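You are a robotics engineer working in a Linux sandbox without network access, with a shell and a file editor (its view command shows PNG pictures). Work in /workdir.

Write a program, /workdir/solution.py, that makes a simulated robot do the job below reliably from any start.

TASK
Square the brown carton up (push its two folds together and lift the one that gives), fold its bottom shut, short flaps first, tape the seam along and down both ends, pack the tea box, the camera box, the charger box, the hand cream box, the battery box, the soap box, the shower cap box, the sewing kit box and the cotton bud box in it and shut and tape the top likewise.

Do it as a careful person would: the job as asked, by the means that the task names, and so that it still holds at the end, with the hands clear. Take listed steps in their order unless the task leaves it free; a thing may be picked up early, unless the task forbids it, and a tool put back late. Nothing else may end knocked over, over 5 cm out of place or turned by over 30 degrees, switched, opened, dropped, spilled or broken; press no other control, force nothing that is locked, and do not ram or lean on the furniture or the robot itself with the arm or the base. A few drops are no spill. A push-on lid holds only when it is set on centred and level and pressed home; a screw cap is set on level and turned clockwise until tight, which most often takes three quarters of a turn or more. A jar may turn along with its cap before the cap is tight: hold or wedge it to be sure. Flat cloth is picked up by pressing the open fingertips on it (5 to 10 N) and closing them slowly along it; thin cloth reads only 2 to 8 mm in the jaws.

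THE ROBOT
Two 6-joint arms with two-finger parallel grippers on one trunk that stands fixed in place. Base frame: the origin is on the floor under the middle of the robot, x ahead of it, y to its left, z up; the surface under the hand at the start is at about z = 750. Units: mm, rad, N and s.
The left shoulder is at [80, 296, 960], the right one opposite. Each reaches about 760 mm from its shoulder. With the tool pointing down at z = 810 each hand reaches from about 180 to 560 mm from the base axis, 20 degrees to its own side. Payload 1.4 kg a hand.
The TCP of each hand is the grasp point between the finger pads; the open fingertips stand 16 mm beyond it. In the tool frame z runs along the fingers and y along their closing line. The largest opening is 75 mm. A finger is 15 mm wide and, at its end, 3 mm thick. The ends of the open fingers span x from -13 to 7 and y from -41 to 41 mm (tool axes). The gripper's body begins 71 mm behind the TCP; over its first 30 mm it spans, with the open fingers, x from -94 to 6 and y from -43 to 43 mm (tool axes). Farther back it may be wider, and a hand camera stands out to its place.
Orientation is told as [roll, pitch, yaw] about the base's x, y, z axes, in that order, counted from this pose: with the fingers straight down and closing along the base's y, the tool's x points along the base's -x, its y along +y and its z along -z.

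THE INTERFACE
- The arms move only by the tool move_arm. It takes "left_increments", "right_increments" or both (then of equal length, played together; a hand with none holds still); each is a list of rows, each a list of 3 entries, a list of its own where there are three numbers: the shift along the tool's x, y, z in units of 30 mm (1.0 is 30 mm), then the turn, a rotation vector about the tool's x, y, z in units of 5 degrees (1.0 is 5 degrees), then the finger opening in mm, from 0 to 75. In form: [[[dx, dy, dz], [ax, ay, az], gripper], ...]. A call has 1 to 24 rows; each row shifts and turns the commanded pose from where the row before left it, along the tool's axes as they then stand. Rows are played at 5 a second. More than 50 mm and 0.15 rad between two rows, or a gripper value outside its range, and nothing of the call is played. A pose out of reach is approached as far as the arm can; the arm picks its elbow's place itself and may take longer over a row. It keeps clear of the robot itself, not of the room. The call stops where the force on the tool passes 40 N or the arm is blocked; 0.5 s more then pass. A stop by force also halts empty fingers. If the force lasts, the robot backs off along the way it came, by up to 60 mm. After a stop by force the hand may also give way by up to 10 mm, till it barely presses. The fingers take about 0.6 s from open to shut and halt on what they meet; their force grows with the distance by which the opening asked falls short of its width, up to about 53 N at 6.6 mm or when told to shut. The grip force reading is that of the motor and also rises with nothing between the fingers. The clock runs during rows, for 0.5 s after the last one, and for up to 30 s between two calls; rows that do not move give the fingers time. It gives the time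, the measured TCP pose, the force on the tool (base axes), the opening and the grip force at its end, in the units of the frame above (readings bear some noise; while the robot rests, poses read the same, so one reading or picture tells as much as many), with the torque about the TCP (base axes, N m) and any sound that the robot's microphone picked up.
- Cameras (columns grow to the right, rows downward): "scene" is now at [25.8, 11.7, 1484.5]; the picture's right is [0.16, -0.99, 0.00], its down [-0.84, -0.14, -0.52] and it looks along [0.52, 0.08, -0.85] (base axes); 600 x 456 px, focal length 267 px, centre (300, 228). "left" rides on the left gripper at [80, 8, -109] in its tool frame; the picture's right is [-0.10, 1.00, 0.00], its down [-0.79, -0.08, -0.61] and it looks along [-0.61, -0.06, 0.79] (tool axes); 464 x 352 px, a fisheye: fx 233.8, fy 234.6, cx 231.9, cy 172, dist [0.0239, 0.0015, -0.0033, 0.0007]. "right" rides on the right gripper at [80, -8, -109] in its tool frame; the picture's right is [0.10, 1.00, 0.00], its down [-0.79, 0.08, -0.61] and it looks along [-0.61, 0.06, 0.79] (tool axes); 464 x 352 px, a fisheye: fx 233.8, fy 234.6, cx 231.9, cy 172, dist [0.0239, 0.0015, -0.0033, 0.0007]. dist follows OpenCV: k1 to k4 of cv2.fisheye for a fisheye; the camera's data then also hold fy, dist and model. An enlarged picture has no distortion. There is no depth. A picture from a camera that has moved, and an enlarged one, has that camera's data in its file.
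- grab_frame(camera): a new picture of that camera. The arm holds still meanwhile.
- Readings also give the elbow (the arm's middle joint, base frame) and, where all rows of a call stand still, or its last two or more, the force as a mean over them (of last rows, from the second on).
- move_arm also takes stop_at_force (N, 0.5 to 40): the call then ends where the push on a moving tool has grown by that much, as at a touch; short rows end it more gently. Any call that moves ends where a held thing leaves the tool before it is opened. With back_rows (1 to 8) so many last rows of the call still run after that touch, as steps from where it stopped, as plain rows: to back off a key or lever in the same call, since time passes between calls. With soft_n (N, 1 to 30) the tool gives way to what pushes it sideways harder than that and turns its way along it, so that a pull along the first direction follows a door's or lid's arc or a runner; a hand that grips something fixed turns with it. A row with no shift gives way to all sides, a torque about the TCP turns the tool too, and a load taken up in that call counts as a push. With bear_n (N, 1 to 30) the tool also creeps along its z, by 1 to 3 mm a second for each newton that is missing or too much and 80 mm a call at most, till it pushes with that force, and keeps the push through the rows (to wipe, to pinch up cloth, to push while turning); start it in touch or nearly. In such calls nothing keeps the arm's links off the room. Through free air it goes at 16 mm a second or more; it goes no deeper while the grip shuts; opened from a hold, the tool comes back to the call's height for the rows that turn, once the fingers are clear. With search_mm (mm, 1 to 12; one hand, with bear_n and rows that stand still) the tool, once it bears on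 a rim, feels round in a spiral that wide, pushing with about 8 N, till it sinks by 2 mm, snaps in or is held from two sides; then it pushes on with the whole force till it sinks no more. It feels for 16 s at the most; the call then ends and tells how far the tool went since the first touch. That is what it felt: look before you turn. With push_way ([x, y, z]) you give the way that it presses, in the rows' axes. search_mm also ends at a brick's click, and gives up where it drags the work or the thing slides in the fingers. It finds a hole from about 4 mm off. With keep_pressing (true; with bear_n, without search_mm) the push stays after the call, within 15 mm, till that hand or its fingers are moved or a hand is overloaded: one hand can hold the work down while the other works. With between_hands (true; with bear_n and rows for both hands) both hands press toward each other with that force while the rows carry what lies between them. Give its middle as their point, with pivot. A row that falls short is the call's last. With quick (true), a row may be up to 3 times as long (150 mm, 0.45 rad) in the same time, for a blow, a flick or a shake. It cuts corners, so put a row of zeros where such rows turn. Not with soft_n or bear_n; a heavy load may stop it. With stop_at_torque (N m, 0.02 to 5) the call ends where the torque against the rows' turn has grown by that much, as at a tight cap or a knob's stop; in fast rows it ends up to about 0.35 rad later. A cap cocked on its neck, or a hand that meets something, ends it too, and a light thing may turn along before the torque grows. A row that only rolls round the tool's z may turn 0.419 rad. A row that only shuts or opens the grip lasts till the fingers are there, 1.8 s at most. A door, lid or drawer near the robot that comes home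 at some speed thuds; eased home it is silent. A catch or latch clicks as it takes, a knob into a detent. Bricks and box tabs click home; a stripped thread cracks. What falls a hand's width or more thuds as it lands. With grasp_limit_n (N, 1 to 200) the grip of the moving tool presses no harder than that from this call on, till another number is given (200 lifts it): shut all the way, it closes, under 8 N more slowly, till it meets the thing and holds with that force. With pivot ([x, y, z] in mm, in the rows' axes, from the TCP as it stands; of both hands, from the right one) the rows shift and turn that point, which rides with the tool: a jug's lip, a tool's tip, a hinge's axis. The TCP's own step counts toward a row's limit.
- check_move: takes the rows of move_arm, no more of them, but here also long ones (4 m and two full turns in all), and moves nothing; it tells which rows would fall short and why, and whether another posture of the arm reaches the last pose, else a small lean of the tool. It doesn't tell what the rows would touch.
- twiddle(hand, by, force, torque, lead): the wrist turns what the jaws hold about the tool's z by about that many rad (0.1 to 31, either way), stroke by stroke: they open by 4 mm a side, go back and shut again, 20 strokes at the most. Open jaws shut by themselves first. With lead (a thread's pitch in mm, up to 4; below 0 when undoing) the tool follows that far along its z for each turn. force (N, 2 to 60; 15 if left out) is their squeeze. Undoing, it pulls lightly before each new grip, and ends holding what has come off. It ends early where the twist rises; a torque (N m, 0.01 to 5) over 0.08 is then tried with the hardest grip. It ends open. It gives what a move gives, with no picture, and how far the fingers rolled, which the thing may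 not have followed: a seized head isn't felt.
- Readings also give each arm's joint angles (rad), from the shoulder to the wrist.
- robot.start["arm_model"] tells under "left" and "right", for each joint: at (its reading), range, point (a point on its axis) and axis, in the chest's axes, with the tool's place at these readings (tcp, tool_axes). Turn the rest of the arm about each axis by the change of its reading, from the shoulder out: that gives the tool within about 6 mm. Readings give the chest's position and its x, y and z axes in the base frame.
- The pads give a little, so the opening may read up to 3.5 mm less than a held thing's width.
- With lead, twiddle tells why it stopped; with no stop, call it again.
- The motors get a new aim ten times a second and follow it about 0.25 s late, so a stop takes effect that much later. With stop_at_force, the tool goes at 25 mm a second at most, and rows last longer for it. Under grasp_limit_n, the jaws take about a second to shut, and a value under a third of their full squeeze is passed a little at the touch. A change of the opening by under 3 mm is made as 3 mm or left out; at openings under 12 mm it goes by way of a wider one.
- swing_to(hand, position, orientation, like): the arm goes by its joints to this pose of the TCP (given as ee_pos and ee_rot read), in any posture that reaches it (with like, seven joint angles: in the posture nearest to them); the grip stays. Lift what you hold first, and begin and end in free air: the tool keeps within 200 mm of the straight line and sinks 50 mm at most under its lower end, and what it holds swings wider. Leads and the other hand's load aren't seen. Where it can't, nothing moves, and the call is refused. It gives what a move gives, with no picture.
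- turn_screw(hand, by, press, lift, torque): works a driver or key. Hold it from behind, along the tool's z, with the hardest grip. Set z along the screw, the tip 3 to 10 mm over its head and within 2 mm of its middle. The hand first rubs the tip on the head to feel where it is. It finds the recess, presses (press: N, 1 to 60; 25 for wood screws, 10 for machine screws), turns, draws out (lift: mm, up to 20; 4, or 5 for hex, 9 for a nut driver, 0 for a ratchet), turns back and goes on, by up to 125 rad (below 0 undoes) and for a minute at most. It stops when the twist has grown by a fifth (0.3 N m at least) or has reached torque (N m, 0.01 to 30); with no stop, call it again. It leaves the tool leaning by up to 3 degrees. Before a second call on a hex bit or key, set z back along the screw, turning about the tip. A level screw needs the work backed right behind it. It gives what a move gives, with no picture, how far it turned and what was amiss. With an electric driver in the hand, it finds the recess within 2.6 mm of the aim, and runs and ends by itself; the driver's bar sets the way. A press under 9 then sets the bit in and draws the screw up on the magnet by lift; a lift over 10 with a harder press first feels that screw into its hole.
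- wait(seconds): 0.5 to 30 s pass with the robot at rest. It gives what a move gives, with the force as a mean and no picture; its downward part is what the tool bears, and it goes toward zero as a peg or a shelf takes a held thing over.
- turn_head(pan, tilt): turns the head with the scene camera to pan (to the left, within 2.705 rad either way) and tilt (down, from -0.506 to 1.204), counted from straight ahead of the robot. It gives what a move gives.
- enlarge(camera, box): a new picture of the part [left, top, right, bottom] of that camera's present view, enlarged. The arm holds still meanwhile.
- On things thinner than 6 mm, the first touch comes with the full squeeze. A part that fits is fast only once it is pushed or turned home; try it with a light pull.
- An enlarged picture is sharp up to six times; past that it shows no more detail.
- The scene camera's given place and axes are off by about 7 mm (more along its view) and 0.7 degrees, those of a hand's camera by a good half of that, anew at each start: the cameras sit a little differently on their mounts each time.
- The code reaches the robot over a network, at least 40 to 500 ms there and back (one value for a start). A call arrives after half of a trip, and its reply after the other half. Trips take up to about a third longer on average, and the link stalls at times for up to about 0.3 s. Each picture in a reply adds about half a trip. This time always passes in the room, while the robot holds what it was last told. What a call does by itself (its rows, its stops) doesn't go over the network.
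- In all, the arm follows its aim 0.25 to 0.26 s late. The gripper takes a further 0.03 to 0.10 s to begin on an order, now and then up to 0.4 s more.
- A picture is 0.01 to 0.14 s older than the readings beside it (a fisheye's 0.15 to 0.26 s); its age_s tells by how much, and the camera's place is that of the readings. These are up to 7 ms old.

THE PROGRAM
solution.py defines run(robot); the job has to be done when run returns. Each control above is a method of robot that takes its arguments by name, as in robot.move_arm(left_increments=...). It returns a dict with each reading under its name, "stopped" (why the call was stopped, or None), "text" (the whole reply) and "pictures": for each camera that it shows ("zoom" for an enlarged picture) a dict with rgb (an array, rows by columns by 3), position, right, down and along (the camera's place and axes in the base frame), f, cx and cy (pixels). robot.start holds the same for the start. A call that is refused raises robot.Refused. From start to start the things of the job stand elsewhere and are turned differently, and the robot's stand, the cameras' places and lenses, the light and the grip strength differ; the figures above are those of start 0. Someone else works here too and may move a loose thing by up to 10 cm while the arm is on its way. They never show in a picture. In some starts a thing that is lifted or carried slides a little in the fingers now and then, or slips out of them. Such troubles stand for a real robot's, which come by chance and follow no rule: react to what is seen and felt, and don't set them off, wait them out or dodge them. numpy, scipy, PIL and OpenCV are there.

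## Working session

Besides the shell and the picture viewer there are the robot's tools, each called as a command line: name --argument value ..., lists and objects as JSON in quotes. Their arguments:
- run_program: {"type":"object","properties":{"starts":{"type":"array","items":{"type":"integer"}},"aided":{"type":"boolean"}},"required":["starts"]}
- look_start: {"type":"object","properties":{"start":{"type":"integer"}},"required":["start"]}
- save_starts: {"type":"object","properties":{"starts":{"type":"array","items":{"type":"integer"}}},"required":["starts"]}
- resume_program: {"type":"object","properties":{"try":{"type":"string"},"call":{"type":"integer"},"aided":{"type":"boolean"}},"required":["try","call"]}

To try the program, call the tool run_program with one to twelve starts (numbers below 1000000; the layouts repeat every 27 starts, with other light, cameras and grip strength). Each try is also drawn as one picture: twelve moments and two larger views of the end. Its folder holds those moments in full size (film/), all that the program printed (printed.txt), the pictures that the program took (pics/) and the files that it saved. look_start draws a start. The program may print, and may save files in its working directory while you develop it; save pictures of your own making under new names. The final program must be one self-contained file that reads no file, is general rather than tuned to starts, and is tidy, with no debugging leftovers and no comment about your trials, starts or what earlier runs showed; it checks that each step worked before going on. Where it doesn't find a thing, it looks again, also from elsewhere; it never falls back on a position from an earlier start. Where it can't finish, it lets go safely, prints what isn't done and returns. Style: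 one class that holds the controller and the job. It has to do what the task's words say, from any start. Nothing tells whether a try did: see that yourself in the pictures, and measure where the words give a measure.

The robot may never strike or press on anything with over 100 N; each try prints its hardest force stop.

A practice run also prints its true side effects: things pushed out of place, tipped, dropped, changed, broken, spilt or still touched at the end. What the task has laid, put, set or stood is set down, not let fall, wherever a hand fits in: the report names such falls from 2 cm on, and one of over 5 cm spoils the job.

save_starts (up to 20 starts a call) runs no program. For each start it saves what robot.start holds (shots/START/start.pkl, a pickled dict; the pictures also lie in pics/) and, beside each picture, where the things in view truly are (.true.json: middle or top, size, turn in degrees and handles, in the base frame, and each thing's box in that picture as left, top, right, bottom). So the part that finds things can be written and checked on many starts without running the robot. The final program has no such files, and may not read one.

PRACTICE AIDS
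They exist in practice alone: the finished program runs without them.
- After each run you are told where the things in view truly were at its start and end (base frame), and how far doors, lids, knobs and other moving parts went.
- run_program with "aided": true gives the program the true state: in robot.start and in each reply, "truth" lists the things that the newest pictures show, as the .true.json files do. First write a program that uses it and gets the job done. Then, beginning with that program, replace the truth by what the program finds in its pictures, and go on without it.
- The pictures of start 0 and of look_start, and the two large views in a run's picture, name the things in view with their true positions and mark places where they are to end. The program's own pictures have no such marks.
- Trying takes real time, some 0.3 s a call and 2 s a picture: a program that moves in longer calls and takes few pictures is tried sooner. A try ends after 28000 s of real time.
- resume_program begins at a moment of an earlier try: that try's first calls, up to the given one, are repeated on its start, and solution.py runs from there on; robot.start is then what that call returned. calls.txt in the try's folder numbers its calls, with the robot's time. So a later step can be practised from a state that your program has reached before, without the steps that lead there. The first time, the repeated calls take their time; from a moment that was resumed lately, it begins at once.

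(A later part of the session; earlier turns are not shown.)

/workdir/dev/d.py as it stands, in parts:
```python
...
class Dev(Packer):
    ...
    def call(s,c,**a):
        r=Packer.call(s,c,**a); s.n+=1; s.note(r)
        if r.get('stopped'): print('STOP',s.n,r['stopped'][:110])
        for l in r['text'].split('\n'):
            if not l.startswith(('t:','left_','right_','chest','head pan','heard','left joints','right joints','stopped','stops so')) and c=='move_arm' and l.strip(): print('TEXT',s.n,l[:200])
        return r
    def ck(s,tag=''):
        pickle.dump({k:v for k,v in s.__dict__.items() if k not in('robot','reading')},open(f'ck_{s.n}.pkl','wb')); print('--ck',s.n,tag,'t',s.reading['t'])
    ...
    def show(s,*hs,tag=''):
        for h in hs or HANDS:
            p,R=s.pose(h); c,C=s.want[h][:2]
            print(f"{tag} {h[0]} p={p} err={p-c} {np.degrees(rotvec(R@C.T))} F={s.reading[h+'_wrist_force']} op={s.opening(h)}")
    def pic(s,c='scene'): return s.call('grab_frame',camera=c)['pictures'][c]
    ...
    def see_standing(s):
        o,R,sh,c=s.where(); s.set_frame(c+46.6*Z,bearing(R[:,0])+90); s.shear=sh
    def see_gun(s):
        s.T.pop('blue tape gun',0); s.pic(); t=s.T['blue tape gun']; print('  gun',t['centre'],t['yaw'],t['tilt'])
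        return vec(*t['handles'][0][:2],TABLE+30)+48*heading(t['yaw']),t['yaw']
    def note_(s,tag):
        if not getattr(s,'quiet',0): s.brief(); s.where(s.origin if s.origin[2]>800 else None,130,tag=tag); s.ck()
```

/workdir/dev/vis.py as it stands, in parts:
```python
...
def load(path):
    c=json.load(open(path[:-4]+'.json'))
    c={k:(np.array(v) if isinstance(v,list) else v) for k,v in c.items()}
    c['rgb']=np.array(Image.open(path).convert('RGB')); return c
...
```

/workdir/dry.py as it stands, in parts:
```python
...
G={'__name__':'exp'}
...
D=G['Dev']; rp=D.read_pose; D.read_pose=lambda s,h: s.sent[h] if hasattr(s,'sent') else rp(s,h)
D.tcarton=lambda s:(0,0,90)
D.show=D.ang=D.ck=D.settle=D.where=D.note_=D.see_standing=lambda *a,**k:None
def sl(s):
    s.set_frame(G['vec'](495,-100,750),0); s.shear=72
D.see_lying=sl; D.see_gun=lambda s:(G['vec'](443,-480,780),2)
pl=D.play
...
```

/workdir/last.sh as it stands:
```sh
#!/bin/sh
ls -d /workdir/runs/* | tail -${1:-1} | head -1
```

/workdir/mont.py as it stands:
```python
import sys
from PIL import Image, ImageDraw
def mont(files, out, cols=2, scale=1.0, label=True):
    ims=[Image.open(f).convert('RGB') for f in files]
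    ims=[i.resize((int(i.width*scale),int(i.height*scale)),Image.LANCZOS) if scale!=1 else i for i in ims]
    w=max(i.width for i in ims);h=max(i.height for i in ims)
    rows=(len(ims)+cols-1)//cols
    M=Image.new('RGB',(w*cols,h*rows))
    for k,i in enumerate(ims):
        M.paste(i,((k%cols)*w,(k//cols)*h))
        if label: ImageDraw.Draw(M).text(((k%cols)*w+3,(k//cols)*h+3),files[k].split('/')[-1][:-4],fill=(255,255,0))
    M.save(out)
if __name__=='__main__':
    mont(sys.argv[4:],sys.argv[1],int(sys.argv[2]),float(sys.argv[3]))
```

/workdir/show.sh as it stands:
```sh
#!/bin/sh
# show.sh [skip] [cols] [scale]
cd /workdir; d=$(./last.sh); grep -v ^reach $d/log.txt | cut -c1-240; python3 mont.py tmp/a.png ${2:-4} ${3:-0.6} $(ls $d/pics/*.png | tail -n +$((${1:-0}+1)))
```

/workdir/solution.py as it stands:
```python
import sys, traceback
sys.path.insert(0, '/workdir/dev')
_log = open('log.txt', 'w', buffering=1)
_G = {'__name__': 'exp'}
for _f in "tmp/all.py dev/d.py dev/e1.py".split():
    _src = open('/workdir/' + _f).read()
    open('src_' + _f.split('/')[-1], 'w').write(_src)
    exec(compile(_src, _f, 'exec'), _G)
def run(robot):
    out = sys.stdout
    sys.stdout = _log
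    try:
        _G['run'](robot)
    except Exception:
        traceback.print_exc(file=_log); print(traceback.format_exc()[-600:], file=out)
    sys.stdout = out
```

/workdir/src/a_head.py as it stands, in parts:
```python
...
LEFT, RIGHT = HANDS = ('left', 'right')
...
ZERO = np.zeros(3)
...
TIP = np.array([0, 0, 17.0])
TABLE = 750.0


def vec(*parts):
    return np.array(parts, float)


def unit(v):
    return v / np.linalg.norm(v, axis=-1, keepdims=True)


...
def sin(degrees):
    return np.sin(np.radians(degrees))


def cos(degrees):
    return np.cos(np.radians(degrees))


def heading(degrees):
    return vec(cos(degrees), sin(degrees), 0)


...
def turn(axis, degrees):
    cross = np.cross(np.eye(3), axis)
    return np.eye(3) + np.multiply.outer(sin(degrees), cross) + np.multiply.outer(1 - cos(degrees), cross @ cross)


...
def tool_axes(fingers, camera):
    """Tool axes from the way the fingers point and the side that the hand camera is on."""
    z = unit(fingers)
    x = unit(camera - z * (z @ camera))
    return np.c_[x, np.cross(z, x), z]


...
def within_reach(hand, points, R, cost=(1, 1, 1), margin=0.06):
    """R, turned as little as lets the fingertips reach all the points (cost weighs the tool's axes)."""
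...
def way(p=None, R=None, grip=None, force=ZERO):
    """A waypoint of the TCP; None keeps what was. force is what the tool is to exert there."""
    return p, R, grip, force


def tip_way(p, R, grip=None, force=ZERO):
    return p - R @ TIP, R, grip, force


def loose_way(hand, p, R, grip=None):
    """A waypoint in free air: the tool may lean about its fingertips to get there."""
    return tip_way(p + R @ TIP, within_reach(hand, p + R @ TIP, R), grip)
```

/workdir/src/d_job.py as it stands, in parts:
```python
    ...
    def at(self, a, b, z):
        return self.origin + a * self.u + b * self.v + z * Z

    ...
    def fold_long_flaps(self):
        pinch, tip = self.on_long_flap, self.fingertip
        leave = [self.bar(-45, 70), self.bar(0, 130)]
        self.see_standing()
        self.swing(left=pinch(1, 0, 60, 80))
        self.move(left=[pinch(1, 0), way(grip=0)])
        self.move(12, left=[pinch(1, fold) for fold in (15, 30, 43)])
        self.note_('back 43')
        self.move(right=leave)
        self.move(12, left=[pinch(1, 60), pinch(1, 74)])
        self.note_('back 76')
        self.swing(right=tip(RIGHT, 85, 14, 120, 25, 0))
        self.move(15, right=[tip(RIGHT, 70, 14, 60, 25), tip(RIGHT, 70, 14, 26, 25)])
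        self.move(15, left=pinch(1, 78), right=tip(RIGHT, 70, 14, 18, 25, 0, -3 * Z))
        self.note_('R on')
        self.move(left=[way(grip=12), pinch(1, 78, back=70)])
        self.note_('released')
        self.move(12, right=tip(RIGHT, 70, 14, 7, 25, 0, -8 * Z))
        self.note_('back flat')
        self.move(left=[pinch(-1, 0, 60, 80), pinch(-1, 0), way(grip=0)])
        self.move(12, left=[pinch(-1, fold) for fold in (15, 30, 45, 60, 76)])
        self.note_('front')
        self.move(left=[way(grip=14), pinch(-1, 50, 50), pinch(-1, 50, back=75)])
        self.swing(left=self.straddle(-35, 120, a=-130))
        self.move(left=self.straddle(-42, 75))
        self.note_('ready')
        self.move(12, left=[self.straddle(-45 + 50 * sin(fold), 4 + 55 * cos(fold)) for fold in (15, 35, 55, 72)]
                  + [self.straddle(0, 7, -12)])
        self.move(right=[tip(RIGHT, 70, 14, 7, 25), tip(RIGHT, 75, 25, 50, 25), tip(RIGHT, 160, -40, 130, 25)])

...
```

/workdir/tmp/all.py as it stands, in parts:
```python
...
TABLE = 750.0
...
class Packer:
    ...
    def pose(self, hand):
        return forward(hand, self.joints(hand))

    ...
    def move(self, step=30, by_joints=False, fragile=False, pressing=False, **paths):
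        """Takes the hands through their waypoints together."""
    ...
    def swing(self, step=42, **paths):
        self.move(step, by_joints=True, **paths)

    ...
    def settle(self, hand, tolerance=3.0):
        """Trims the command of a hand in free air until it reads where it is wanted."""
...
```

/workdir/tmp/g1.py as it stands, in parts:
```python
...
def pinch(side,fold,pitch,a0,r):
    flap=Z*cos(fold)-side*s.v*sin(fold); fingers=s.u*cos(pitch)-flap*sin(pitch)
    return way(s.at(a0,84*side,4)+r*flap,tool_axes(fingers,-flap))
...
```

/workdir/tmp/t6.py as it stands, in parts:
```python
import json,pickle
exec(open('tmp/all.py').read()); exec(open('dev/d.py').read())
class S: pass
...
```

```bash
cd /workdir; ./show.sh 4 3 0.6
```

```text
   carton mid=[ 478.6 -107.9  886.1] yaw=29 phi=90 roll=0 shear=88 n=8 {'lb': 84, 'rb': 87} []
l tip=[-86.  46.  42.] err=[-1.  2. -4.] op=2.8 r tip=[-77. -39.  14.] err=[-12.   0.  22.] op=0.0 
  back 43 carton mid=[ 475.9 -109.8  886.2] yaw=30 phi=90 roll=0 shear=88 n=8 {'Bb': 43, 'lb': 86, 'rb': 88} []
--ck 76  t 130.7
l tip=[-85.  25.  16.] err=[ 0. -3. -4.] op=2.8 r tip=[-13. -34. 129.] err=[ 0.  2. -1.] op=0.0 
  back 76 carton mid=[ 472.8 -111.2  891. ] yaw=29 phi=89 roll=1 shear=88 n=8 {'Bb': 72, 'lb': 88, 'rb': 89} []
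--ck 79  t 134.7
l tip=[-85.  25.   5.] err=[ -0.  -2. -11.] op=2.8 r tip=[69. 17. 26.] err=[-1.  3.  8.] op=0.0 
  R on carton mid=[ 473.8 -109.   886.1] yaw=30 phi=90 roll=0 shear=88 n=8 {'Bb': 79, 'lb': 89, 'rb': 90} []
--ck 83  t 141.2
l tip=[-155.   19.   16.] err=[-1. -1. -2.] op=12.6 r tip=[69. 17. 26.] err=[-1.  3.  8.] op=0.0 
  released carton mid=[ 473.8 -109.   886.1] yaw=30 phi=90 roll=0 shear=88 n=8 {'Bb': 79, 'lb': 89, 'rb': 90} []
--ck 85  t 143.5
l tip=[-155.   19.   16.] err=[-1. -1. -2.] op=12.6 r tip=[70. 14.  9.] err=[0. 0. 2.] op=0.0 
  back flat carton mid=[ 472.7 -109.5  886.1] yaw=30 phi=90 roll=-0 shear=88 n=8 {'Bb': 90, 'lb': 90, 'rb': 90} []
--ck 87  t 144.7
l tip=[-83. -16.  15.] err=[ 3. 11. -3.] op=2.8 r tip=[70. 14.  9.] err=[-0. -0.  2.] op=0.0 
  front carton mid=[ 473.1 -109.1  886.1] yaw=29 phi=90 roll=-0 shear=88 n=8 {'Bb': 90, 'fb': 72, 'lb': 90, 'rb': 90} []
--ck 90  t 153.8
l tip=[-75. -43.  74.] err=[ 0. -1. -1.] op=75.0 r tip=[70. 14.  9.] err=[-0.  0.  2.] op=0.0 
  ready carton mid=[ 473.7 -108.9  886.1] yaw=29 phi=90 roll=-0 shear=88 n=8 {'Bb': 90, 'fb': 35, 'lb': 90, 'rb': 90} []
--ck 94  t 161.2
l tip=[-75. -15.   9.] err=[ -0. -15.   2.] op=75.0 r tip=[161. -41. 125.] err=[ 1. -1. -5.] op=0.0 
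  shut carton mid=[ 475.7 -107.6  886.1] yaw=29 phi=90 roll=-0 shear=88 n=8 {'Bb': 86, 'fb': 69, 'lb': 89, 'rb': 90} []
--ck 97  t 166.5
```

View /workdir/tmp/a.png

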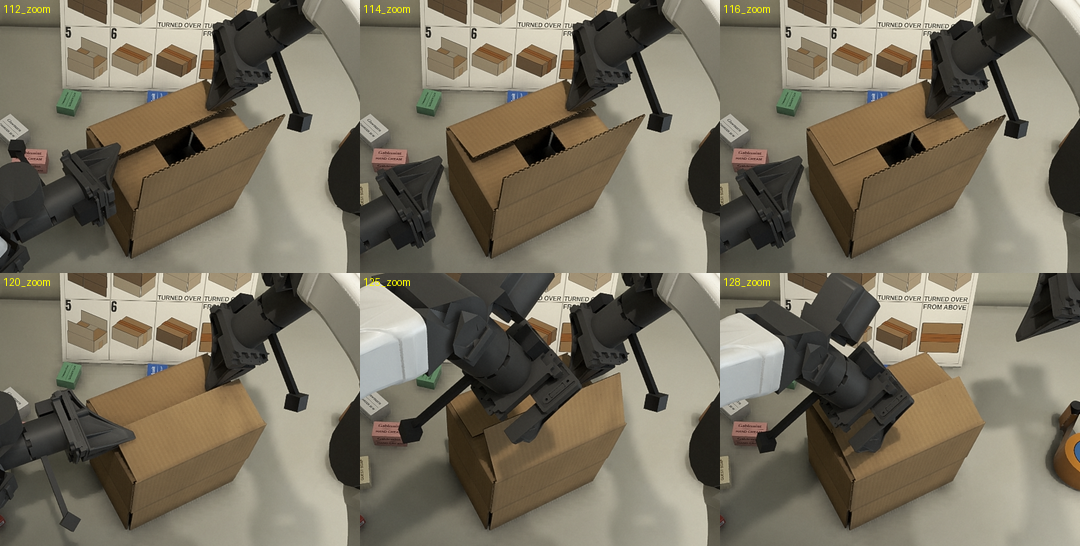

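```bash
cd /workdir
cat runs/052_start1/src_e1.py; cat runs/057_start1/src_e1.py; cat runs/057_start1/src_gun.py 2>/dev/null || cat dev/gun.py; cat tmp/s1.py; cut -c1-220 runs/057_start1/log.txt
```

```text
def run(robot):
    s=B(robot,(48,172)); k=K(s); k.set((413,-82,932),17)
    s.joint(right=(V(400,-520,1000),deg(0,-15,-40),60)); g=s.T['blue tape gun']
    y=np.radians(g['yaw']); h=np.array(g['handles'][0])+48*V(np.cos(y),np.sin(y),0); R=deg(0,0,g['yaw']-180)
    s.joint(right=(h+V(0,0,90),R)); s.fine(right=(h+V(0,0,60),R))
    s.go(right=s.by('right',(0,0,-60)),step=10); s.go(right=(None,None,0),opts=dict(grasp_limit_n=200)); s.show('right'); s.pic('right'); print(s.r['right_gripper_force'])
    s.go(right=s.by('right',(0,0,130)),step=15); s.pic('right'); s.truth('gun')
    G=lambda a,z,l,Fu=0,Fz=0,b=0: gcmd(k.P(a,b,z),107,l,k.u*Fu+Z*Fz)
    s.joint(right=[(V(420,-520,1080),deg(0,-50,-10)@rv(V(0,0,1.3))),G(260,0,12)]); s.note(robot.turn_head(pan=-0.2,tilt=1.0)); s.go(right=G(170,-40,12)); s.pic(); s.pic('right'); s.truth('gun'); s.show('right'); print(groller(s),k.P(170,0,-40)); s.ck()
def run(robot):
    s=B(robot,(52,189)); k=K(s); k.set((413,-82,932),17)
    def G(a,z,l,Fu=0,Fz=0,b=13): return gc(k,a,z,l,Fu,Fz,b,3)
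    s.go(step=8,right=[G(160,-68,12,b=4),G(152,-68,12,b=4)]); gline(s,k,'pre')
    for F in (0,1,2,3,4): s.go(right=G(146,-68,12,-F,b=4)); gline(s,k,F)
    s.go(step=8,right=[G(144,-20,12,-4,1,b=4)]); gline(s,k,'wall')
    s.go(step=8,right=[G(144,5,12,-4,1,b=6),G(140,20,12,-3,-2),G(130,24,12,-1,-6)]); gline(s,k,'edge')
    s.go(step=8,right=[G(50,24,12,-1,-8)]); gline(s,k,'top'); s.ck()
    s.go(left=[k.Ls(-80,0,30,30,50),k.Ls(-200,0,80,30,50)]); s.joint(left=lookpose('left',V(470,330,1000),k.P(-60,0,0)))
    for i in range(1,14):
        s.go(step=8,right=G(50-12*i,24,12,0,-8+i*.65)); gline(s,k,(i,round(8-i*.65,1)))
    s.go(step=20,right=[G(-104,60,12),G(-104,120,12),G(220,120,12)]); gline(s,k,'up')
    gst(s,k,'end',k.P(0,0,0),75); s.ck()
TG=axes(V(0,0,-1),V(0,-1,0))
ROLLER=V(187,-33,0)
def gpose(roller,trav,lean):
    trav=np.radians(trav)
    d=V(np.cos(trav),np.sin(trav),0); l=np.radians(lean)
    a=-V(0,0,1)*np.cos(l)-d*np.sin(l); b=-d*np.cos(l)+V(0,0,1)*np.sin(l)
    G=np.c_[a,b,np.cross(a,b)]
    return roller-G@ROLLER,G@TG
GW=(V(0,0,5.0),V(54,-15,0))
def gcmd(roller,trav,lean,F=(0,0,0)): return loaded('right',gpose(np.asarray(roller,float),trav,lean),GW,(F,TG.T@ROLLER))
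def groller(s): p,R=s.pose('right'); return p+R@TG.T@ROLLER
def gst(s,k,tag,c=None,w=55):
    z=s.zo(k.P(90,0,0) if c is None else c,w); g=s.T.get('blue tape gun'); r=groller(s)-k.c
    print(tag,'roller(read)',V(r@k.u,r@k.v,r[2]),'F',s.r['right_wrist_force'],g and [g[i] for i in('centre','handles','tilt')],s.heard); s.ang(); s.heard=[]
def gc(k,a,z,l,Fu=0,Fz=0,b=0,t=0,yw=0):
    r=k.P(a,b,z); p,R=gpose(r,np.degrees(np.arctan2(-k.u[1],-k.u[0]))+yw,l); Q=rv(k.u*np.radians(t))
    return loaded('right',(r+Q@(p-r),Q@R),GW,(k.u*Fu+Z*Fz,TG.T@ROLLER))
def gline(s,k,t):
    r=groller(s)-k.c; ax=s.pose('right')[1][:,2]; print(t,V(r@k.u,r@k.v,r[2]),'axis up %.1f yaw %.1f'%(np.degrees(ax[2]),np.degrees(-ax@k.u)),s.r['right_wrist_force'],[h[7:] for h in s.heard]); s.heard=[]
exec(open('tmp/all.py').read()); np.set_printoptions(precision=2,suppress=True,linewidth=200)
def handpts(o=0):
    S=[]
    for sg in(-1,1):
        S+=[(0,sg*(o/2+1),13,4),(-5,sg*(o/2+3),0,9),(-14,sg*(o/2+5),-18,15),(-8,sg*(o/2+8),-40,15),(-40,sg*(o/2+6),-40,17)]
        S+=[(x,sg*25,-69,19) for x in(-12,-45,-79)]
    S+=[(-44,0,-105,32),(-44,0,-135,34),(20,0,-122,10),(50,0,-122,10),(88,0,-118,18),(-44,0,-170,40),(5,0,-175,40),(-88,0,-175,38)]
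    return np.array(S,float)
GUN=np.array([(187,33,z,13) for z in(-14,14)]+[(175,6,0,6),(150,25,12,20),(150,25,-12,20)]+[(79+30*np.cos(a),-29.5-30*np.sin(a),z,25) for a in np.arange(6)*np.pi/3 for z in(-4,4)]+[(x,0,0,16) for x in(-30,-60,-92)],float)
def spheres(h,p,R,o=0,gun=False):
    q,m=inverse(h,p,R); az=-SIDE[h]*q[0]; r=vec(np.cos(az),np.sin(az),0); e=q[1]+q[2]-CRANK
    S0=arm_base(h)+20*r; E=S0+UPPER*(r*np.sin(q[1])+Z*np.cos(q[1])); W=E+FORE*(r*np.sin(e)+Z*np.cos(e))
    f=q[1]+q[2]; E2=W-245*(r*np.sin(f)+Z*np.cos(f))
    A=[np.r_[S0+(E-S0)*t,45] for t in np.linspace(0,1,6)]+[np.r_[E2+(W-E2)*t,45-10*t] for t in np.linspace(0,1,7)]
    H=np.r_[handpts(o),GUN] if gun else handpts(o)
    return np.r_[np.array(A),np.c_[p+H[:,:3]@R.T,H[:,3]]]
def gap(A,B): return (np.linalg.norm(A[:,None,:3]-B[None,:,:3],axis=2)-A[:,None,3]-B[None,:,3]).min()
class F:
    def __init__(k,c,yaw): k.c=vec(*c); k.yaw=yaw; k.u=heading(yaw-90); k.v=heading(yaw)
    def at(k,a,b,z): return k.c+a*k.u+b*k.v+z*Z
    def gun(k,a,z,lean,tilt=0,skew=0):
        u=heading(k.yaw-90+skew); nose=-Z*cos(lean)+u*sin(lean); R=turn(u,-tilt)@tool_axes(np.cross(Z,u),nose)
        return k.at(a,0,z)-R@vec(187,33,0),R
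pre [151.8  10.7 -53. ] axis up 4.7 yaw 0.5 [1.3, -0.3, -2.5] []
0 [146.2  10.6 -54.3] axis up 4.5 yaw 0.0 [-0.9, -2.0, -3.0] []
1 [145.1  10.7 -54.2] axis up 4.8 yaw 0.3 [0.2, -0.9, -4.3] []
2 [144.2  10.5 -54.3] axis up 4.7 yaw 0.4 [2.4, -2.5, -4.4] []
3 [143.7  10.7 -54.3] axis up 4.8 yaw 0.4 [1.9, -2.2, -3.9] []
4 [143.1  10.6 -54.5] axis up 4.7 yaw 0.5 [2.3, -2.2, -2.7] []
wall [143.1  12.3  -8.6] axis up 5.2 yaw 0.4 [3.8, -4.6, -5.4] ['rip']
edge [113.7  11.1  21.6] axis up 2.9 yaw 1.9 [-1.2, -2.0, -0.7] ['rip']
top [46.1  8.9 21.4] axis up 2.3 yaw 0.8 [-1.1, -2.2, 2.6] ['rip, rip']
--ck 198  t 261.8
reach left [0. 0. 0.] 0.63
reach left [0. 0. 0.] 0.43
(1, 7.3) [41.3  8.5 21.7] axis up 2.3 yaw -0.3 [-1.2, -2.8, 0.2] ['rip']
(2, 6.7) [29.5  8.3 21.8] axis up 2.1 yaw -0.6 [-1.7, -2.9, -0.7] []
(3, 6.0) [17.7  8.9 22.3] axis up 2.2 yaw -0.5 [-0.5, -1.2, 0.0] ['rip']
(4, 5.4) [ 5.8  9.1 22.6] axis up 2.2 yaw -0.3 [-0.5, -3.0, -2.2] []
(5, 4.8) [-7.2  8.9 22.7] axis up 2.2 yaw 0.0 [-1.7, -3.2, -1.6] ['rip']
(6, 4.1) [-18.7   9.4  22.9] axis up 2.1 yaw 0.0 [-1.1, -2.7, -2.8] []
(7, 3.5) [-30.2   9.4  23.1] axis up 2.2 yaw 0.2 [-1.7, -3.7, -3.0] []
(8, 2.8) [-43.1  10.5  23.3] axis up 2.5 yaw 0.2 [-1.0, -3.7, -3.4] []
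(9, 2.1) [-55.8  10.7  23.6] axis up 2.6 yaw 0.2 [-1.6, -2.9, -3.7] []
(10, 1.5) [-68.9  10.4  24.4] axis up 2.6 yaw 0.2 [0.8, -0.2, -3.0] []
(11, 0.8) [-81.4   9.6  24.1] axis up 2.5 yaw 0.3 [-1.5, -4.0, -6.2] []
(12, 0.2) [-95.8  10.7  28.3] axis up 3.0 yaw 0.4 [-0.9, -3.2, -5.3] []
(13, -0.5) [-110.5   14.5   34.3] axis up 3.9 yaw 0.5 [-1.6, -3.0, -6.0] ['snap']
up [219.3  11.7 124.1] axis up 3.4 yaw -0.1 [-3.6, 1.7, -8.7] []
end roller(read) [219.3  11.7 124.1] F [-3.6, 1.7, -8.7] [[483.0, -306.0, 1198.0], [[474.0, -276.0, 1288.0]], 90] []
    {'Bbf': 90.3, 'Bw': 92.3, 'fbf': 90.2, 'lbf': 90.0, 'ltf': -0.0, 'lw': 87.8, 'rbf': 90.0} [[330.0, -107.0, 886.0], -73.0, 90]
--ck 215  t 283.2
```

```bash
cd /workdir; cat tmp/t11.py | head -60; ls tmp/*.py; python3 - <<'E'
from PIL import Image
import glob
im=Image.open(sorted(glob.glob('/workdir/runs/057_start1/pics/*.png'))[-1]); print(im.size)
E
ls runs/057_start1/film runs/052_start1/pics | tail -22
```

```text
exec(open('tmp/s1.py').read())
for x,y in((400,-125),(440,-125),(440,-90)):
  for yaw in(15,28):
    end=vec(x,y,750)-86*heading(yaw)
    print(x,y,yaw,*[f'{rel}: '+' '.join(f'{inverse(h,*Packer.on_short_flap(None,h,end,yaw,t,rel,0,0,l)[:2])[1]:5.2f}' for h in HANDS for t,l in((80,8),(90,0)))+' |' for rel in(-20,-30,-40,-50)])
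tmp/all.py
tmp/an.py
tmp/an2.py
tmp/g1.py
tmp/lay.py
tmp/s1.py
tmp/t.py
tmp/t10.py
tmp/t11.py
tmp/t2.py
tmp/t3.py
tmp/t4.py
tmp/t5.py
tmp/t6.py
tmp/t7.py
tmp/t8.py
tmp/t9.py
tmp/top.py
(600, 456)
231_right.json
231_right.png
233_right.json
233_right.png
239_scene.json
239_scene.png
240_right.json
240_right.png

runs/057_start1/film:
00_248s.png
01_248s.png
02_262s.png
03_262s.png
04_262s.png
05_262s.png
06_276s.png
07_276s.png
08_276s.png
09_276s.png
10_283s.png
11_283s.png
```

View /workdir/runs/057_start1/film.png

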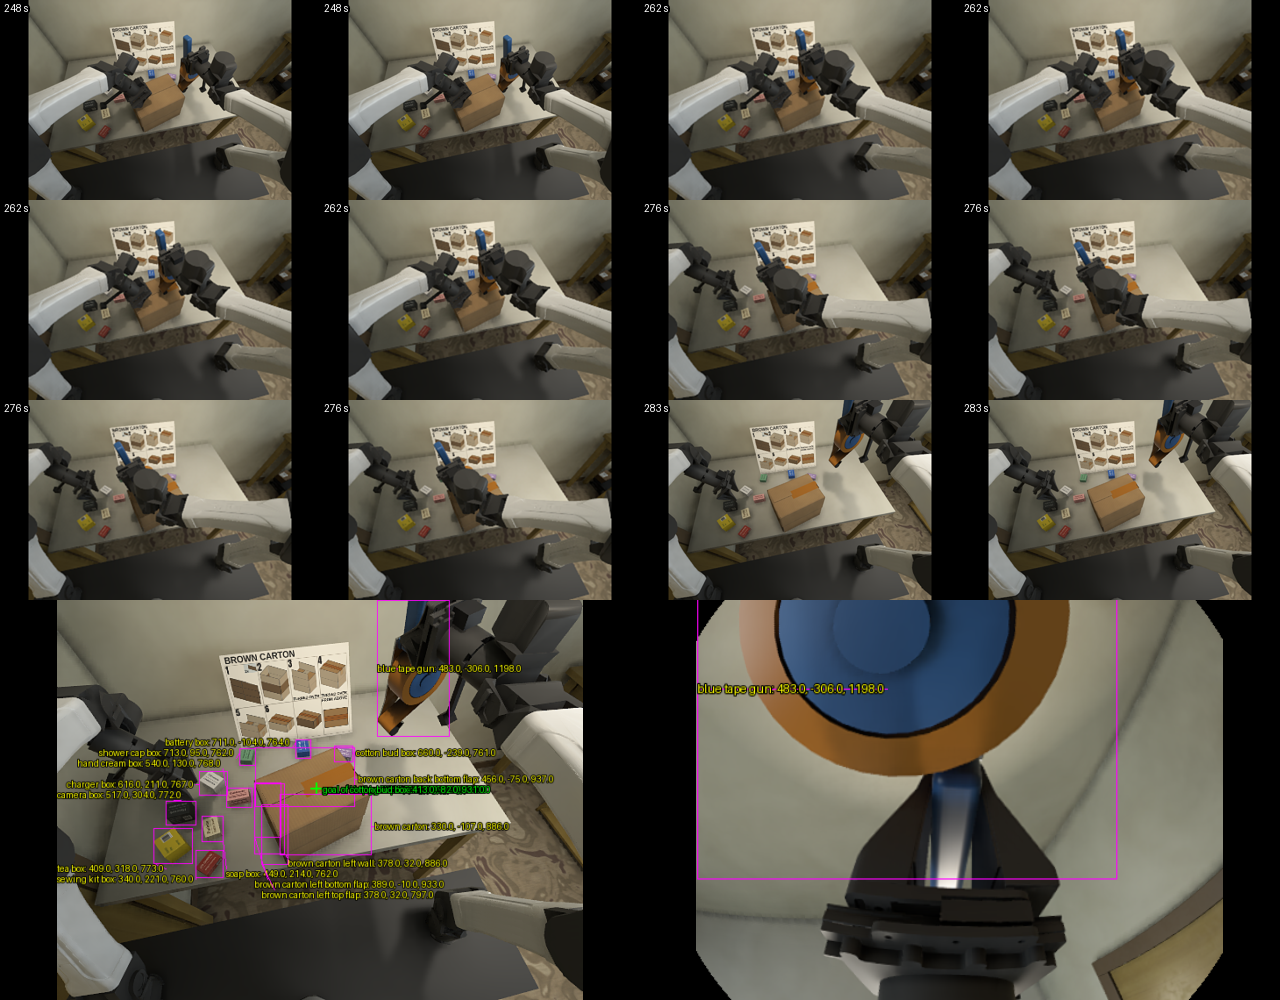

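```bash
cd /workdir; cat tmp/t9.py; echo ----; cat tmp/t10.py; echo ---; cat tmp/t8.py
```

```text
exec(open('tmp/t8.py').read().split('for z in')[0])
for z in(932,851):
 for x,y in((400,-60),(400,-130),(450,-60),(450,-130),(450,-200)):
  for yaw in(25,):
    k=F((x,y,z),yaw)
    for sg in(1,-1):
      print(z,x,y,yaw,'back ' if sg>0 else 'front',*[f'p{p}: '+' '.join(f'{lp(k,be,sg,p):5.2f}' for be in(0,35,65,80))+' |' for p in(10,25,40,55)])
----
exec(open('tmp/t8.py').read().split('for z in')[0])
def anchor(k,SR):
    res=[(-99,)]
    for a in(-90,-50,-10):
      for l in(35,45,55,65):
        for az in(-115,-100,-85,-70):
          for ro in(-90,-60,-30,0,30):
            z=heading(az)*sin(l)-Z*cos(l); R=tool_axes(z,-Z)@turn(Z,ro); p=k.at(a,66,7)-17*z
            if inverse(LEFT,p,R)[1]<.1: continue
            S=spheres(LEFT,p,R); lo=S[14:][(S[14:,2]-S[14:,3])<k.c[2]+2]
            if len(lo) and (np.abs((lo[:,:3]-k.c)@k.v)-lo[:,3]<90).any(): continue
            res.append((round(gap(S,SR)),a,l,az,ro))
    return max(res)
for z in(932,851):
 for x,y in((400,-60),(400,-130),(450,-60),(450,-130)):
  for yaw in(24,30):
    k=F((x,y,z),yaw); out=[f'bar {min(bar(k,-55,zz,36) for zz in(-10,50)):.2f} {min(bar(k,-55,zz,36,ro=7) for zz in(-10,50)):.2f}']
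    for l,t,sk in((52,0,0),(52,8,0),(52,-8,0),(52,0,8),(52,8,8)):
      W=[k.gun(a,zz,l,t,sk) for a,zz in((-120,20),(-135,-45))]; me=min(inverse(RIGHT,*w)[1] for w in W)
      out.append(f'| {me:.2f} {anchor(k,np.concatenate([spheres(RIGHT,*w,22,True) for w in W]))}'.replace(', ',','))
    print(z,x,y,yaw,*out)
print(F((400,0,932),0).gun(0,0,12,8))
---
exec(open('tmp/s1.py').read())
def tipm(h,p,R): return float(inverse(h,p-R@TIP,R)[1])
def bar(k,a,z,l,sk=0,ro=0):
    u=heading(k.yaw-90-sk); R=turn(u,ro)@tool_axes(-u*sin(l)-Z*cos(l),-u); return tipm(RIGHT,k.at(a,-30,z),R)
def lp(k,be,sg,p=20):
    t=Z*cos(be)-sg*k.v*sin(be); z=k.u*cos(p)-t*sin(p); return float(inverse(LEFT,k.at(-108,84*sg,4)+62*t,tool_axes(z,-t))[1])
for z in(932,851):
 for x,y in((400,0),(400,-60),(400,-130),(400,-200),(450,0),(450,-60),(450,-130),(450,-200)):
  out=[]
  for yaw in(12,20,28,36):
    k=F((x,y,z),yaw)
    b=lambda **o:min(bar(k,-55,zz,36,**o) for zz in(-10,50))
    out.append(f'{yaw}: bar{b():5.2f} {b(ro=-10):5.2f} {b(ro=-10,sk=8):5.2f} push{min(bar(k,a,zz,25,ro=-10) for a,zz in((150,60),(50,10))):5.2f} L{min(lp(k,be,sg) for be in(0,45,80) for sg in(1,-1)):5.2f} |')
  print(z,x,y,*out)
```

```bash
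cd /workdir; python3 - <<'E'
s=open('src/d_job.py').read()
a=s.index("        self.swing(left=self.straddle(-35, 120")
s=s[:a]+'''        self.swing(left=self.straddle(-25, 120, a=-130))
        self.move(left=self.straddle(-30, 75))
        self.move(12, left=[self.straddle(-57 + 60 * sin(fold), 4 + 60 * cos(fold), (self.v * cos(fold) - Z * sin(fold)) * push)
                            for fold, push in ((15, 0), (35, 0), (55, 1), (72, 2))] + [self.straddle(0, 7, -12 * Z)])
        self.move(right=[tip(RIGHT, 70, 14, 7, 25), tip(RIGHT, 75, 10, 50, 25), tip(RIGHT, 160, -40, 130, 25)])

    def straddle(self, b, z, force=ZERO, a=-75):
        """The left hand's open fingertips, one for each long flap."""
        R = tool_axes(self.u * sin(35) - Z * cos(35), -self.u)
        return tip_way(self.at(a, b, z), within_reach(LEFT, self.at(a, b, z), R, (2, 1, 2), 0.04), 52, force)

    # ---------------------------------------------------------------- taping

    def take_gun(self, grip, yaw):
        """Picks the lying gun up with the hand camera toward its nose."""
        R = tool_axes(-Z, heading(yaw))
        self.swing(right=loose_way(RIGHT, grip + 110 * Z, R, 60))
        self.move(right=way(grip + 50 * Z, R))
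        self.settle(RIGHT)
        self.move(15, right=[way(grip), way(grip=0)])
        self.load[RIGHT], self.contact[RIGHT] = (5.0, vec(54, -15, 0)), ROLLER
        self.move(15, right=[way(grip + 50 * Z), loose_way(RIGHT, grip + 200 * Z, R)])

    def roller(self, a, z, lean, push=(0, 0), skew=0):
        """The gun nose down with its roller over the seam; push is along u and z."""
        u = heading(self.yaw - 90 + skew)
        R = tool_axes(np.cross(Z, u), u * sin(lean) - Z * cos(lean))
        return way(self.at(a, 0, z) + self.aside - R @ ROLLER, R, 0, push[0] * self.u + push[1] * Z)

    def anchor(self, z, force=ZERO, back=0):
        """The left fingertips on the far left corner of the shut carton, out of the gun's way."""
        R = tool_axes(heading(-90) * sin(65) - Z * cos(65), -Z) @ turn(Z, -50)
        return tip_way(self.at(-90, 66, z) - back * R[:, 2], R, 0, force)

    def tape(self):
        roller = self.roller
        self.aside = ZERO
        self.swing(right=roller(240, 60, 12))
        self.move(right=roller(165, 20, 12))
        self.settle(RIGHT)
        self.see_roller()
        self.move(15, right=[roller(160, -66, 12)])
        self.move(8, right=[roller(134, -66, 12), roller(134, -66, 12, (-4.5, 0))])
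        self.note_('on wall')
        self.move(8, right=[roller(134, -5, 12, (-4.5, 1)), roller(131, 13, 12, (-3.5, -3)),
                            roller(120, 19, 12, (-1, -7))])
        self.note_('edge')
        self.move(8, right=roller(30, 19, 12, (-1, -7)))
        self.note_('top')
        self.move(left=[self.straddle(0, 7), self.straddle(0, 50), self.straddle(30, 70, a=-200)])
        self.swing(left=self.anchor(50, back=40))
        self.move(left=self.anchor(25))
        self.move(12, left=[self.anchor(7), self.anchor(7, -14 * Z)])
        self.note_('anchored')
        self.move(8, right=[roller(-60, 19, 30, (-1, -7), 4), roller(-115, 19, 52, (-1, -6), 8)])
        self.note_('far edge')
        self.move(8, right=[roller(-131, 13, 52, (3, -4), 8), roller(-134, -5, 52, (4.5, -1), 8)])
        self.note_('round')
        self.move(8, right=roller(-134, -66, 52, (4.5, -1), 8))
        self.note_('down')
        self.move(8, right=[roller(-138, -68, 40, (2, 0), 8), roller(-146, -76, 30, (1, 0), 8)])
        self.note_('cut')
        self.move(15, right=[roller(-175, -76, 35, skew=8), roller(-175, 60, 35, skew=8)])
        self.note_('off')
'''
open('src/d_job.py','w').write(s)
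s=open('src/a_head.py').read()
s=s.replace("TABLE = 750.0\n","ROLLER = np.array([187.0, 33, 0])\nTABLE = 750.0\n")
open('src/a_head.py','w').write(s)
s=open('dev/d.py').read()
s+='''    def troller(s):
        s.T.pop('blue tape gun',0); s.pic(); t=s.T['blue tape gun']; d=vec(*t['centre'])-t['handles'][0]
        p,R=s.pose(RIGHT); n=unit(R[:,2]-unit(d)*(unit(d)@R[:,2])); e=unit(d); f=np.cross(n,e)
        ang=np.degrees(np.arctan2(17.7,93.7)); a=e*cos(ang)+f*sin(ang); b=e*sin(ang)-f*cos(ang)
        r=vec(*t['centre'])+141*a-50*b; A=np.c_[s.u,s.v,Z]
        print('  roller true',(r-s.origin)@A,'read',(p+R@ROLLER-s.origin)@A); return r,p+R@ROLLER
    def see_roller(s):
        r,q=s.troller(); s.aside=s.aside+q-r; s.pic('left')
'''
open('dev/d.py','w').write(s)
s=open('dry.py').read()
s=s.replace("D.see_standing=lambda","D.see_standing=D.see_roller=D.troller=lambda").replace("(G['vec'](443,-480,780),2)","(G['vec'](400,-570,780),35)")
open('dry.py','w').write(s)
E
cat > dev/e1.py <<'E'
def run(robot):
    s=Dev(robot,resume=(74,90)); pinch,tip=s.on_long_flap,s.fingertip; self=s
    self.move(left=[way(grip=14), pinch(-1, 50, 50), pinch(-1, 50, back=75)])
    self.swing(left=self.straddle(-25, 120, a=-130))
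    self.move(left=self.straddle(-30, 75))
    self.move(12, left=[self.straddle(-57 + 60 * sin(fold), 4 + 60 * cos(fold), (self.v * cos(fold) - Z * sin(fold)) * push)
                        for fold, push in ((15, 0), (35, 0), (55, 1), (72, 2))] + [self.straddle(0, 7, -12 * Z)])
    self.move(right=[tip(RIGHT, 70, 14, 7, 25), tip(RIGHT, 75, 10, 50, 25), tip(RIGHT, 160, -40, 130, 25)])
    s.note_('shut'); s.see_standing()
    s.call('turn_head',pan=-0.25,tilt=1.0); s.cam=None
    g=s.see_gun(); print(g); s.ck()
    s.take_gun(*g); s.show(RIGHT); s.ck()
    s.tape()
E
python3 dry.py; grep -h gun runs/063_start1/log.txt; cat runs/063_start1/src_e1.py
```

```text
  lean fingertip 8 right [  6. -12.   0.]
(array([ 400., -570.,  780.]), 35)
dry ok
  gun [488.0, -461.0, 779.0] 2.0 0
  gun [464.0, -536.0, 779.0] 31.0 0
def run(robot):
    s=Dev(robot)
    s.park(); g,y=s.see_gun(); s.see_lying()
    to=g+vec(0,-100,0); to[0]=min(to[0]+20,60+np.sqrt(465**2-(to[1]+300)**2)); ty=bearing(to-arm_base(RIGHT))+70
    s.shift_gun(g,y,to,ty); s.park(RIGHT); s.see_gun(); s.ck()
    s.drag_flat(vec(495,np.clip(s.origin[1]+30,-100,0),TABLE),0); s.park(); s.see_lying(); s.ck()
    s.square_up(); s.park(); s.see_lying(); s.ck()
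    if s.shear<50: return
    s.stand_up(vec(430,-100,TABLE),10)
```

resume_program --try "runs/074_start1" --call 90 --aided true

```text
start 1: the program ran to its end; ended at 168 s after 9 calls; force stops 0; side effects: post carton back bottom is still touched; post carton front bottom is still touched; picture: runs/075_start1/film.png
truly, at the start (base frame, mm): brown carton middle [470.0, -60.0, 752.0], turned -90.0 degrees; tea box middle [409.0, 318.0, 773.0], turned -147.0 degrees; brown carton inside top [425.0, -60.0, 838.0], turned -90.0 degrees; camera box middle [517.0, 304.0, 772.0], turned 94.0 degrees; charger box middle [616.0, 211.0, 767.0], turned -134.0 degrees; hand cream box middle [540.0, 130.0, 768.0], turned -87.0 degrees; battery box middle [711.0, -104.0, 764.0], turned -3.0 degrees; soap box middle [449.0, 214.0, 762.0], turned 11.0 degrees; shower cap box middle [713.0, 95.0, 762.0], turned -14.0 degrees; sewing kit box middle [340.0, 221.0, 760.0], turned 140.0 degrees; cotton bud box middle [660.0, -239.0, 761.0], turned 65.0 degrees; blue tape gun middle [488.0, -461.0, 779.0], turned 2.0 degrees; brown carton back bottom flap middle [376.0, -230.0, 762.0], turned to 0.0 degrees (shut 90.0, open 0.0); brown carton left bottom flap middle [380.0, -25.0, 759.0], turned to 0.0 degrees (shut 90.0, open 0.0); brown carton left wall middle [470.0, -25.0, 759.0], turned to 2.0 degrees (shut 90.0, open 0.0); brown carton front bottom flap middle [376.0, -60.0, 752.0], turned to 0.0 degrees (shut 90.0, open 0.0)
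truly, at the end (base frame, mm): brown carton middle [398.0, -148.0, 886.0], turned -61.0 degrees; tea box middle [409.0, 318.0, 773.0], turned -147.0 degrees; brown carton inside top [474.0, -106.0, 931.0], turned -61.0 degrees; camera box middle [517.0, 304.0, 772.0], turned 94.0 degrees; charger box middle [616.0, 211.0, 767.0], turned -134.0 degrees; hand cream box middle [542.0, 161.0, 768.0], turned -91.0 degrees; battery box middle [711.0, -104.0, 764.0], turned -3.0 degrees; soap box middle [449.0, 214.0, 762.0], turned 11.0 degrees; shower cap box middle [713.0, 95.0, 762.0], turned -14.0 degrees; sewing kit box middle [340.0, 221.0, 760.0], turned 140.0 degrees; cotton bud box middle [660.0, -239.0, 761.0], turned 65.0 degrees; brown carton left bottom flap middle [436.0, -40.0, 933.0], turned to 90.0 degrees (shut 90.0, open 0.0); brown carton left wall middle [416.0, -1.0, 886.0], turned to 88.1 degrees (shut 90.0, open 0.0); brown carton front bottom flap middle [436.0, -127.0, 937.0], turned to 90.2 degrees (shut 90.0, open 0.0); brown carton back bottom flap middle [515.0, -89.0, 937.0], turned to 90.3 degrees (shut 90.0, open 0.0); brown carton back wall middle [552.0, -68.0, 886.0], turned to 91.9 degrees (shut 90.0, open 0.0)
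truly, parts that move: brown carton back bottom flap turns from 90 (shut) to 0 (open) degrees: 0 at the start, -1.5 to 90.3 on the way, 90.3 at the end; brown carton left bottom flap turns from 90 (shut) to 0 (open) degrees: 0 at the start, 0 to 90 on the way, 90 at the end; brown carton left wall turns from 90 (shut) to 0 (open) degrees: 2 at the start, 2 to 88.4 on the way, 88.1 at the end; brown carton front bottom flap turns from 90 (shut) to 0 (open) degrees: 0 at the start, -1.5 to 90.2 on the way, 90.2 at the end; brown carton right bottom flap turns from 90 (shut) to 0 (open) degrees: 87.3 at the start, 87.3 to 90 on the way, 90 at the end; brown carton back wall turns from 90 (shut) to 0 (open) degrees: 92.3 at the start, 91.6 to 92.3 on the way, 91.9 at the end; brown carton right wall turns from 90 (shut) to 0 (open) degrees: 87.7 at the start, 87.7 to 88.2 on the way, 88.2 at the end
Traceback (most recent call last):
  File "solution.py", line 13, in run
    _G['run'](robot)
    ~~~~~~~~~^^^^^^^
  File "dev/e1.py", line 11, in run
  File "dev/d.py", line 82, in see_gun
KeyError: 'blue tape gun'
```

```bash
cd /workdir; ./show.sh 0 4 0.6
```

```text
l tip=[-77.  -1.   1.] err=[-2. -1. -6.] op=52.9 r tip=[160. -41. 131.] err=[ 0. -1.  1.] op=0.0 
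  shut carton mid=[ 474.3 -108.4  886.1] yaw=29 phi=90 roll=-0 shear=88 n=8 {'Bb': 90, 'fb': 90, 'lb': 90, 'rb': 90} []
--ck 96  t 166.7
   carton mid=[ 474.3 -108.4  886.1] yaw=29 phi=90 roll=-0 shear=88 n=8 {'Bb': 90, 'fb': 90, 'lb': 90, 'rb': 90} []
Traceback (most recent call last):
  File "solution.py", line 13, in run
    _G['run'](robot)
    ~~~~~~~~~^^^^^^^
  File "dev/e1.py", line 11, in run
  File "dev/d.py", line 82, in see_gun
KeyError: 'blue tape gun'
```

View /workdir/tmp/a.png

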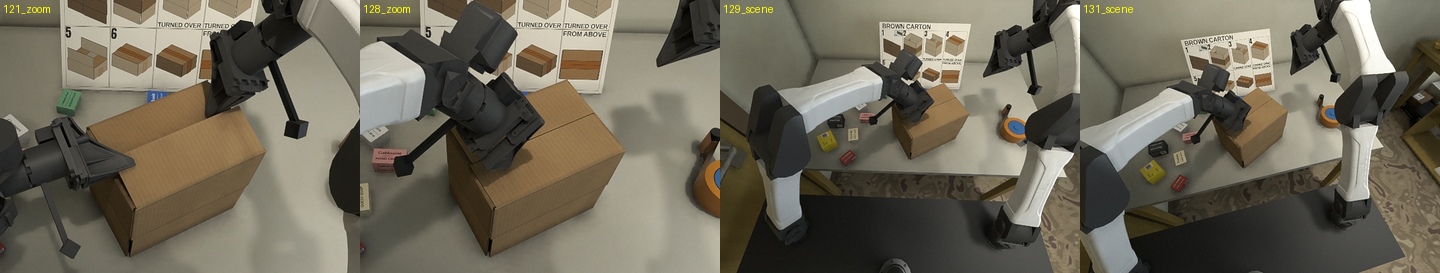

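```bash
cd /workdir; cat >> dev/d.py <<'E'
    def look_gun(s,grip,yaw):
        s.swing(right=loose_way(RIGHT,grip+170*Z+40*heading(yaw),tool_axes(-Z,heading(yaw)),60)); s.T.pop('blue tape gun',0); s.pic('right')
        t=s.T['blue tape gun']; print('  gun',t['centre'],t['yaw'],t['tilt'])
        return vec(*t['handles'][0][:2],TABLE+30)+48*heading(t['yaw']),t['yaw']
E
sed -i "s/^D.see_lying=sl;/D.look_gun=lambda s,*a:a; D.see_lying=sl;/" dry.py
cat > dev/e1.py <<'E'
def run(robot):
    s=Dev(robot,resume=(75,96)); s.see_standing()
    g=s.look_gun(vec(430,-573,780),31); print(g); s.ck()
    s.take_gun(*g); s.show(RIGHT); s.ck()
    s.tape()
E
python3 dry.py
```

```text
(array([ 430., -573.,  780.]), 31)
dry ok
```

resume_program --try "runs/075_start1" --call 96 --aided true

```text
start 1: the program ran to its end; ended at 173 s after 4 calls; force stops 0; side effects: post carton back bottom is still touched; post carton front bottom is still touched; picture: runs/076_start1/film.png
truly, at the start (base frame, mm): brown carton middle [470.0, -60.0, 752.0], turned -90.0 degrees; tea box middle [409.0, 318.0, 773.0], turned -147.0 degrees; brown carton inside top [425.0, -60.0, 838.0], turned -90.0 degrees; camera box middle [517.0, 304.0, 772.0], turned 94.0 degrees; charger box middle [616.0, 211.0, 767.0], turned -134.0 degrees; hand cream box middle [540.0, 130.0, 768.0], turned -87.0 degrees; battery box middle [711.0, -104.0, 764.0], turned -3.0 degrees; soap box middle [449.0, 214.0, 762.0], turned 11.0 degrees; shower cap box middle [713.0, 95.0, 762.0], turned -14.0 degrees; sewing kit box middle [340.0, 221.0, 760.0], turned 140.0 degrees; cotton bud box middle [660.0, -239.0, 761.0], turned 65.0 degrees; blue tape gun middle [488.0, -461.0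, 779.0], turned 2.0 degrees; brown carton back bottom flap middle [376.0, -230.0, 762.0], turned to 0.0 degrees (shut 90.0, open 0.0); brown carton left bottom flap middle [380.0, -25.0, 759.0], turned to 0.0 degrees (shut 90.0, open 0.0); brown carton left wall middle [470.0, -25.0, 759.0], turned to 2.0 degrees (shut 90.0, open 0.0); brown carton front bottom flap middle [376.0, -60.0, 752.0], turned to 0.0 degrees (shut 90.0, open 0.0)
truly, at the end (base frame, mm): brown carton middle [398.0, -148.0, 886.0], turned -61.0 degrees; tea box middle [409.0, 318.0, 773.0], turned -147.0 degrees; brown carton inside top [474.0, -106.0, 931.0], turned -61.0 degrees; camera box middle [517.0, 304.0, 772.0], turned 94.0 degrees; charger box middle [616.0, 211.0, 767.0], turned -134.0 degrees; hand cream box middle [542.0, 161.0, 768.0], turned -91.0 degrees; battery box middle [711.0, -104.0, 764.0], turned -3.0 degrees; soap box middle [449.0, 214.0, 762.0], turned 11.0 degrees; shower cap box middle [713.0, 95.0, 762.0], turned -14.0 degrees; sewing kit box middle [340.0, 221.0, 760.0], turned 140.0 degrees; brown carton left bottom flap middle [436.0, -40.0, 933.0], turned to 90.0 degrees (shut 90.0, open 0.0); brown carton left wall middle [416.0, -1.0, 886.0], turned to 88.1 degrees (shut 90.0, open 0.0); brown carton front bottom flap middle [436.0, -127.0, 937.0], turned to 90.3 degrees (shut 90.0, open 0.0); brown carton back bottom flap middle [515.0, -89.0, 937.0], turned to 90.3 degrees (shut 90.0, open 0.0); brown carton back wall middle [553.0, -68.0, 886.0], turned to 91.9 degrees (shut 90.0, open 0.0); brown carton right bottom flap middle [515.0, -176.0, 933.0], turned to 90.0 degrees (shut 90.0, open 0.0)
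truly, parts that move: brown carton back bottom flap turns from 90 (shut) to 0 (open) degrees: 0 at the start, 0 to 90.3 on the way, 90.3 at the end; brown carton left bottom flap turns from 90 (shut) to 0 (open) degrees: 0 at the start, 0 to 90 on the way, 90 at the end; brown carton left wall turns from 90 (shut) to 0 (open) degrees: 2 at the start, 2 to 88.2 on the way, 88.1 at the end; brown carton front bottom flap turns from 90 (shut) to 0 (open) degrees: 0 at the start, 0 to 90.3 on the way, 90.3 at the end; brown carton right bottom flap turns from 90 (shut) to 0 (open) degrees: 90 at the start, 90 to 90 on the way, 90 at the end; brown carton right wall turns from 90 (shut) to 0 (open) degrees: 88.1 at the start, 88.1 to 88.2 on the way, 88.2 at the end; brown carton back wall turns from 90 (shut) to 0 (open) degrees: 91.9 at the start, 91.8 to 91.9 on the way, 91.9 at the end
Traceback (most recent call last):
  File "solution.py", line 13, in run
    _G['run'](robot)
    ~~~~~~~~~^^^^^^^
  File "dev/e1.py", line 3, in run
  File "dev/d.py", line 96, in look_gun
KeyError: 'blue tape gun'
```

```bash
cd /workdir; ./show.sh 2 4 0.6
```

```text
   carton mid=[ 474.4 -108.3  886. ] yaw=29 phi=90 roll=-0 shear=88 n=7 {'Bb': 90, 'fb': 90, 'lb': 90} []
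Traceback (most recent call last):
  File "solution.py", line 13, in run
    _G['run'](robot)
    ~~~~~~~~~^^^^^^^
  File "dev/e1.py", line 3, in run
  File "dev/d.py", line 96, in look_gun
KeyError: 'blue tape gun'
```

View /workdir/tmp/a.png

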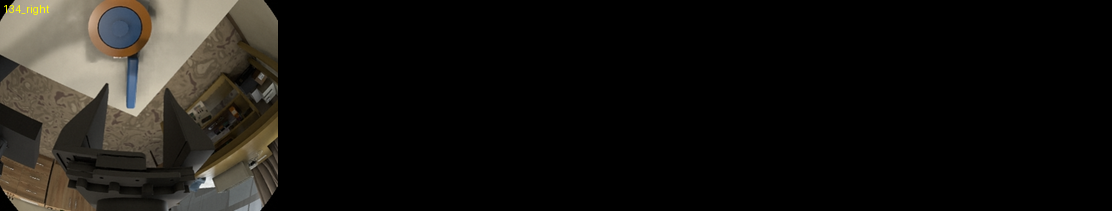

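```bash
cd /workdir; cat > dev/e1.py <<'E'
def run(robot):
    s=Dev(robot,resume=(75,96)); s.see_standing()
    s.take_gun(vec(434,-575,780),31); s.show(RIGHT); s.ck()
    s.tape()
E
sed -i "s/s.T.pop('blue tape gun',0); s.pic(); t=s.T\['blue tape gun'\]; d=/s.T.pop('blue tape gun',0); s.pic(); s.T.get('blue tape gun') or s.pic('right'); t=s.T['blue tape gun']; d=/" dev/d.py
python3 dry.py
```

```text
dry ok
```

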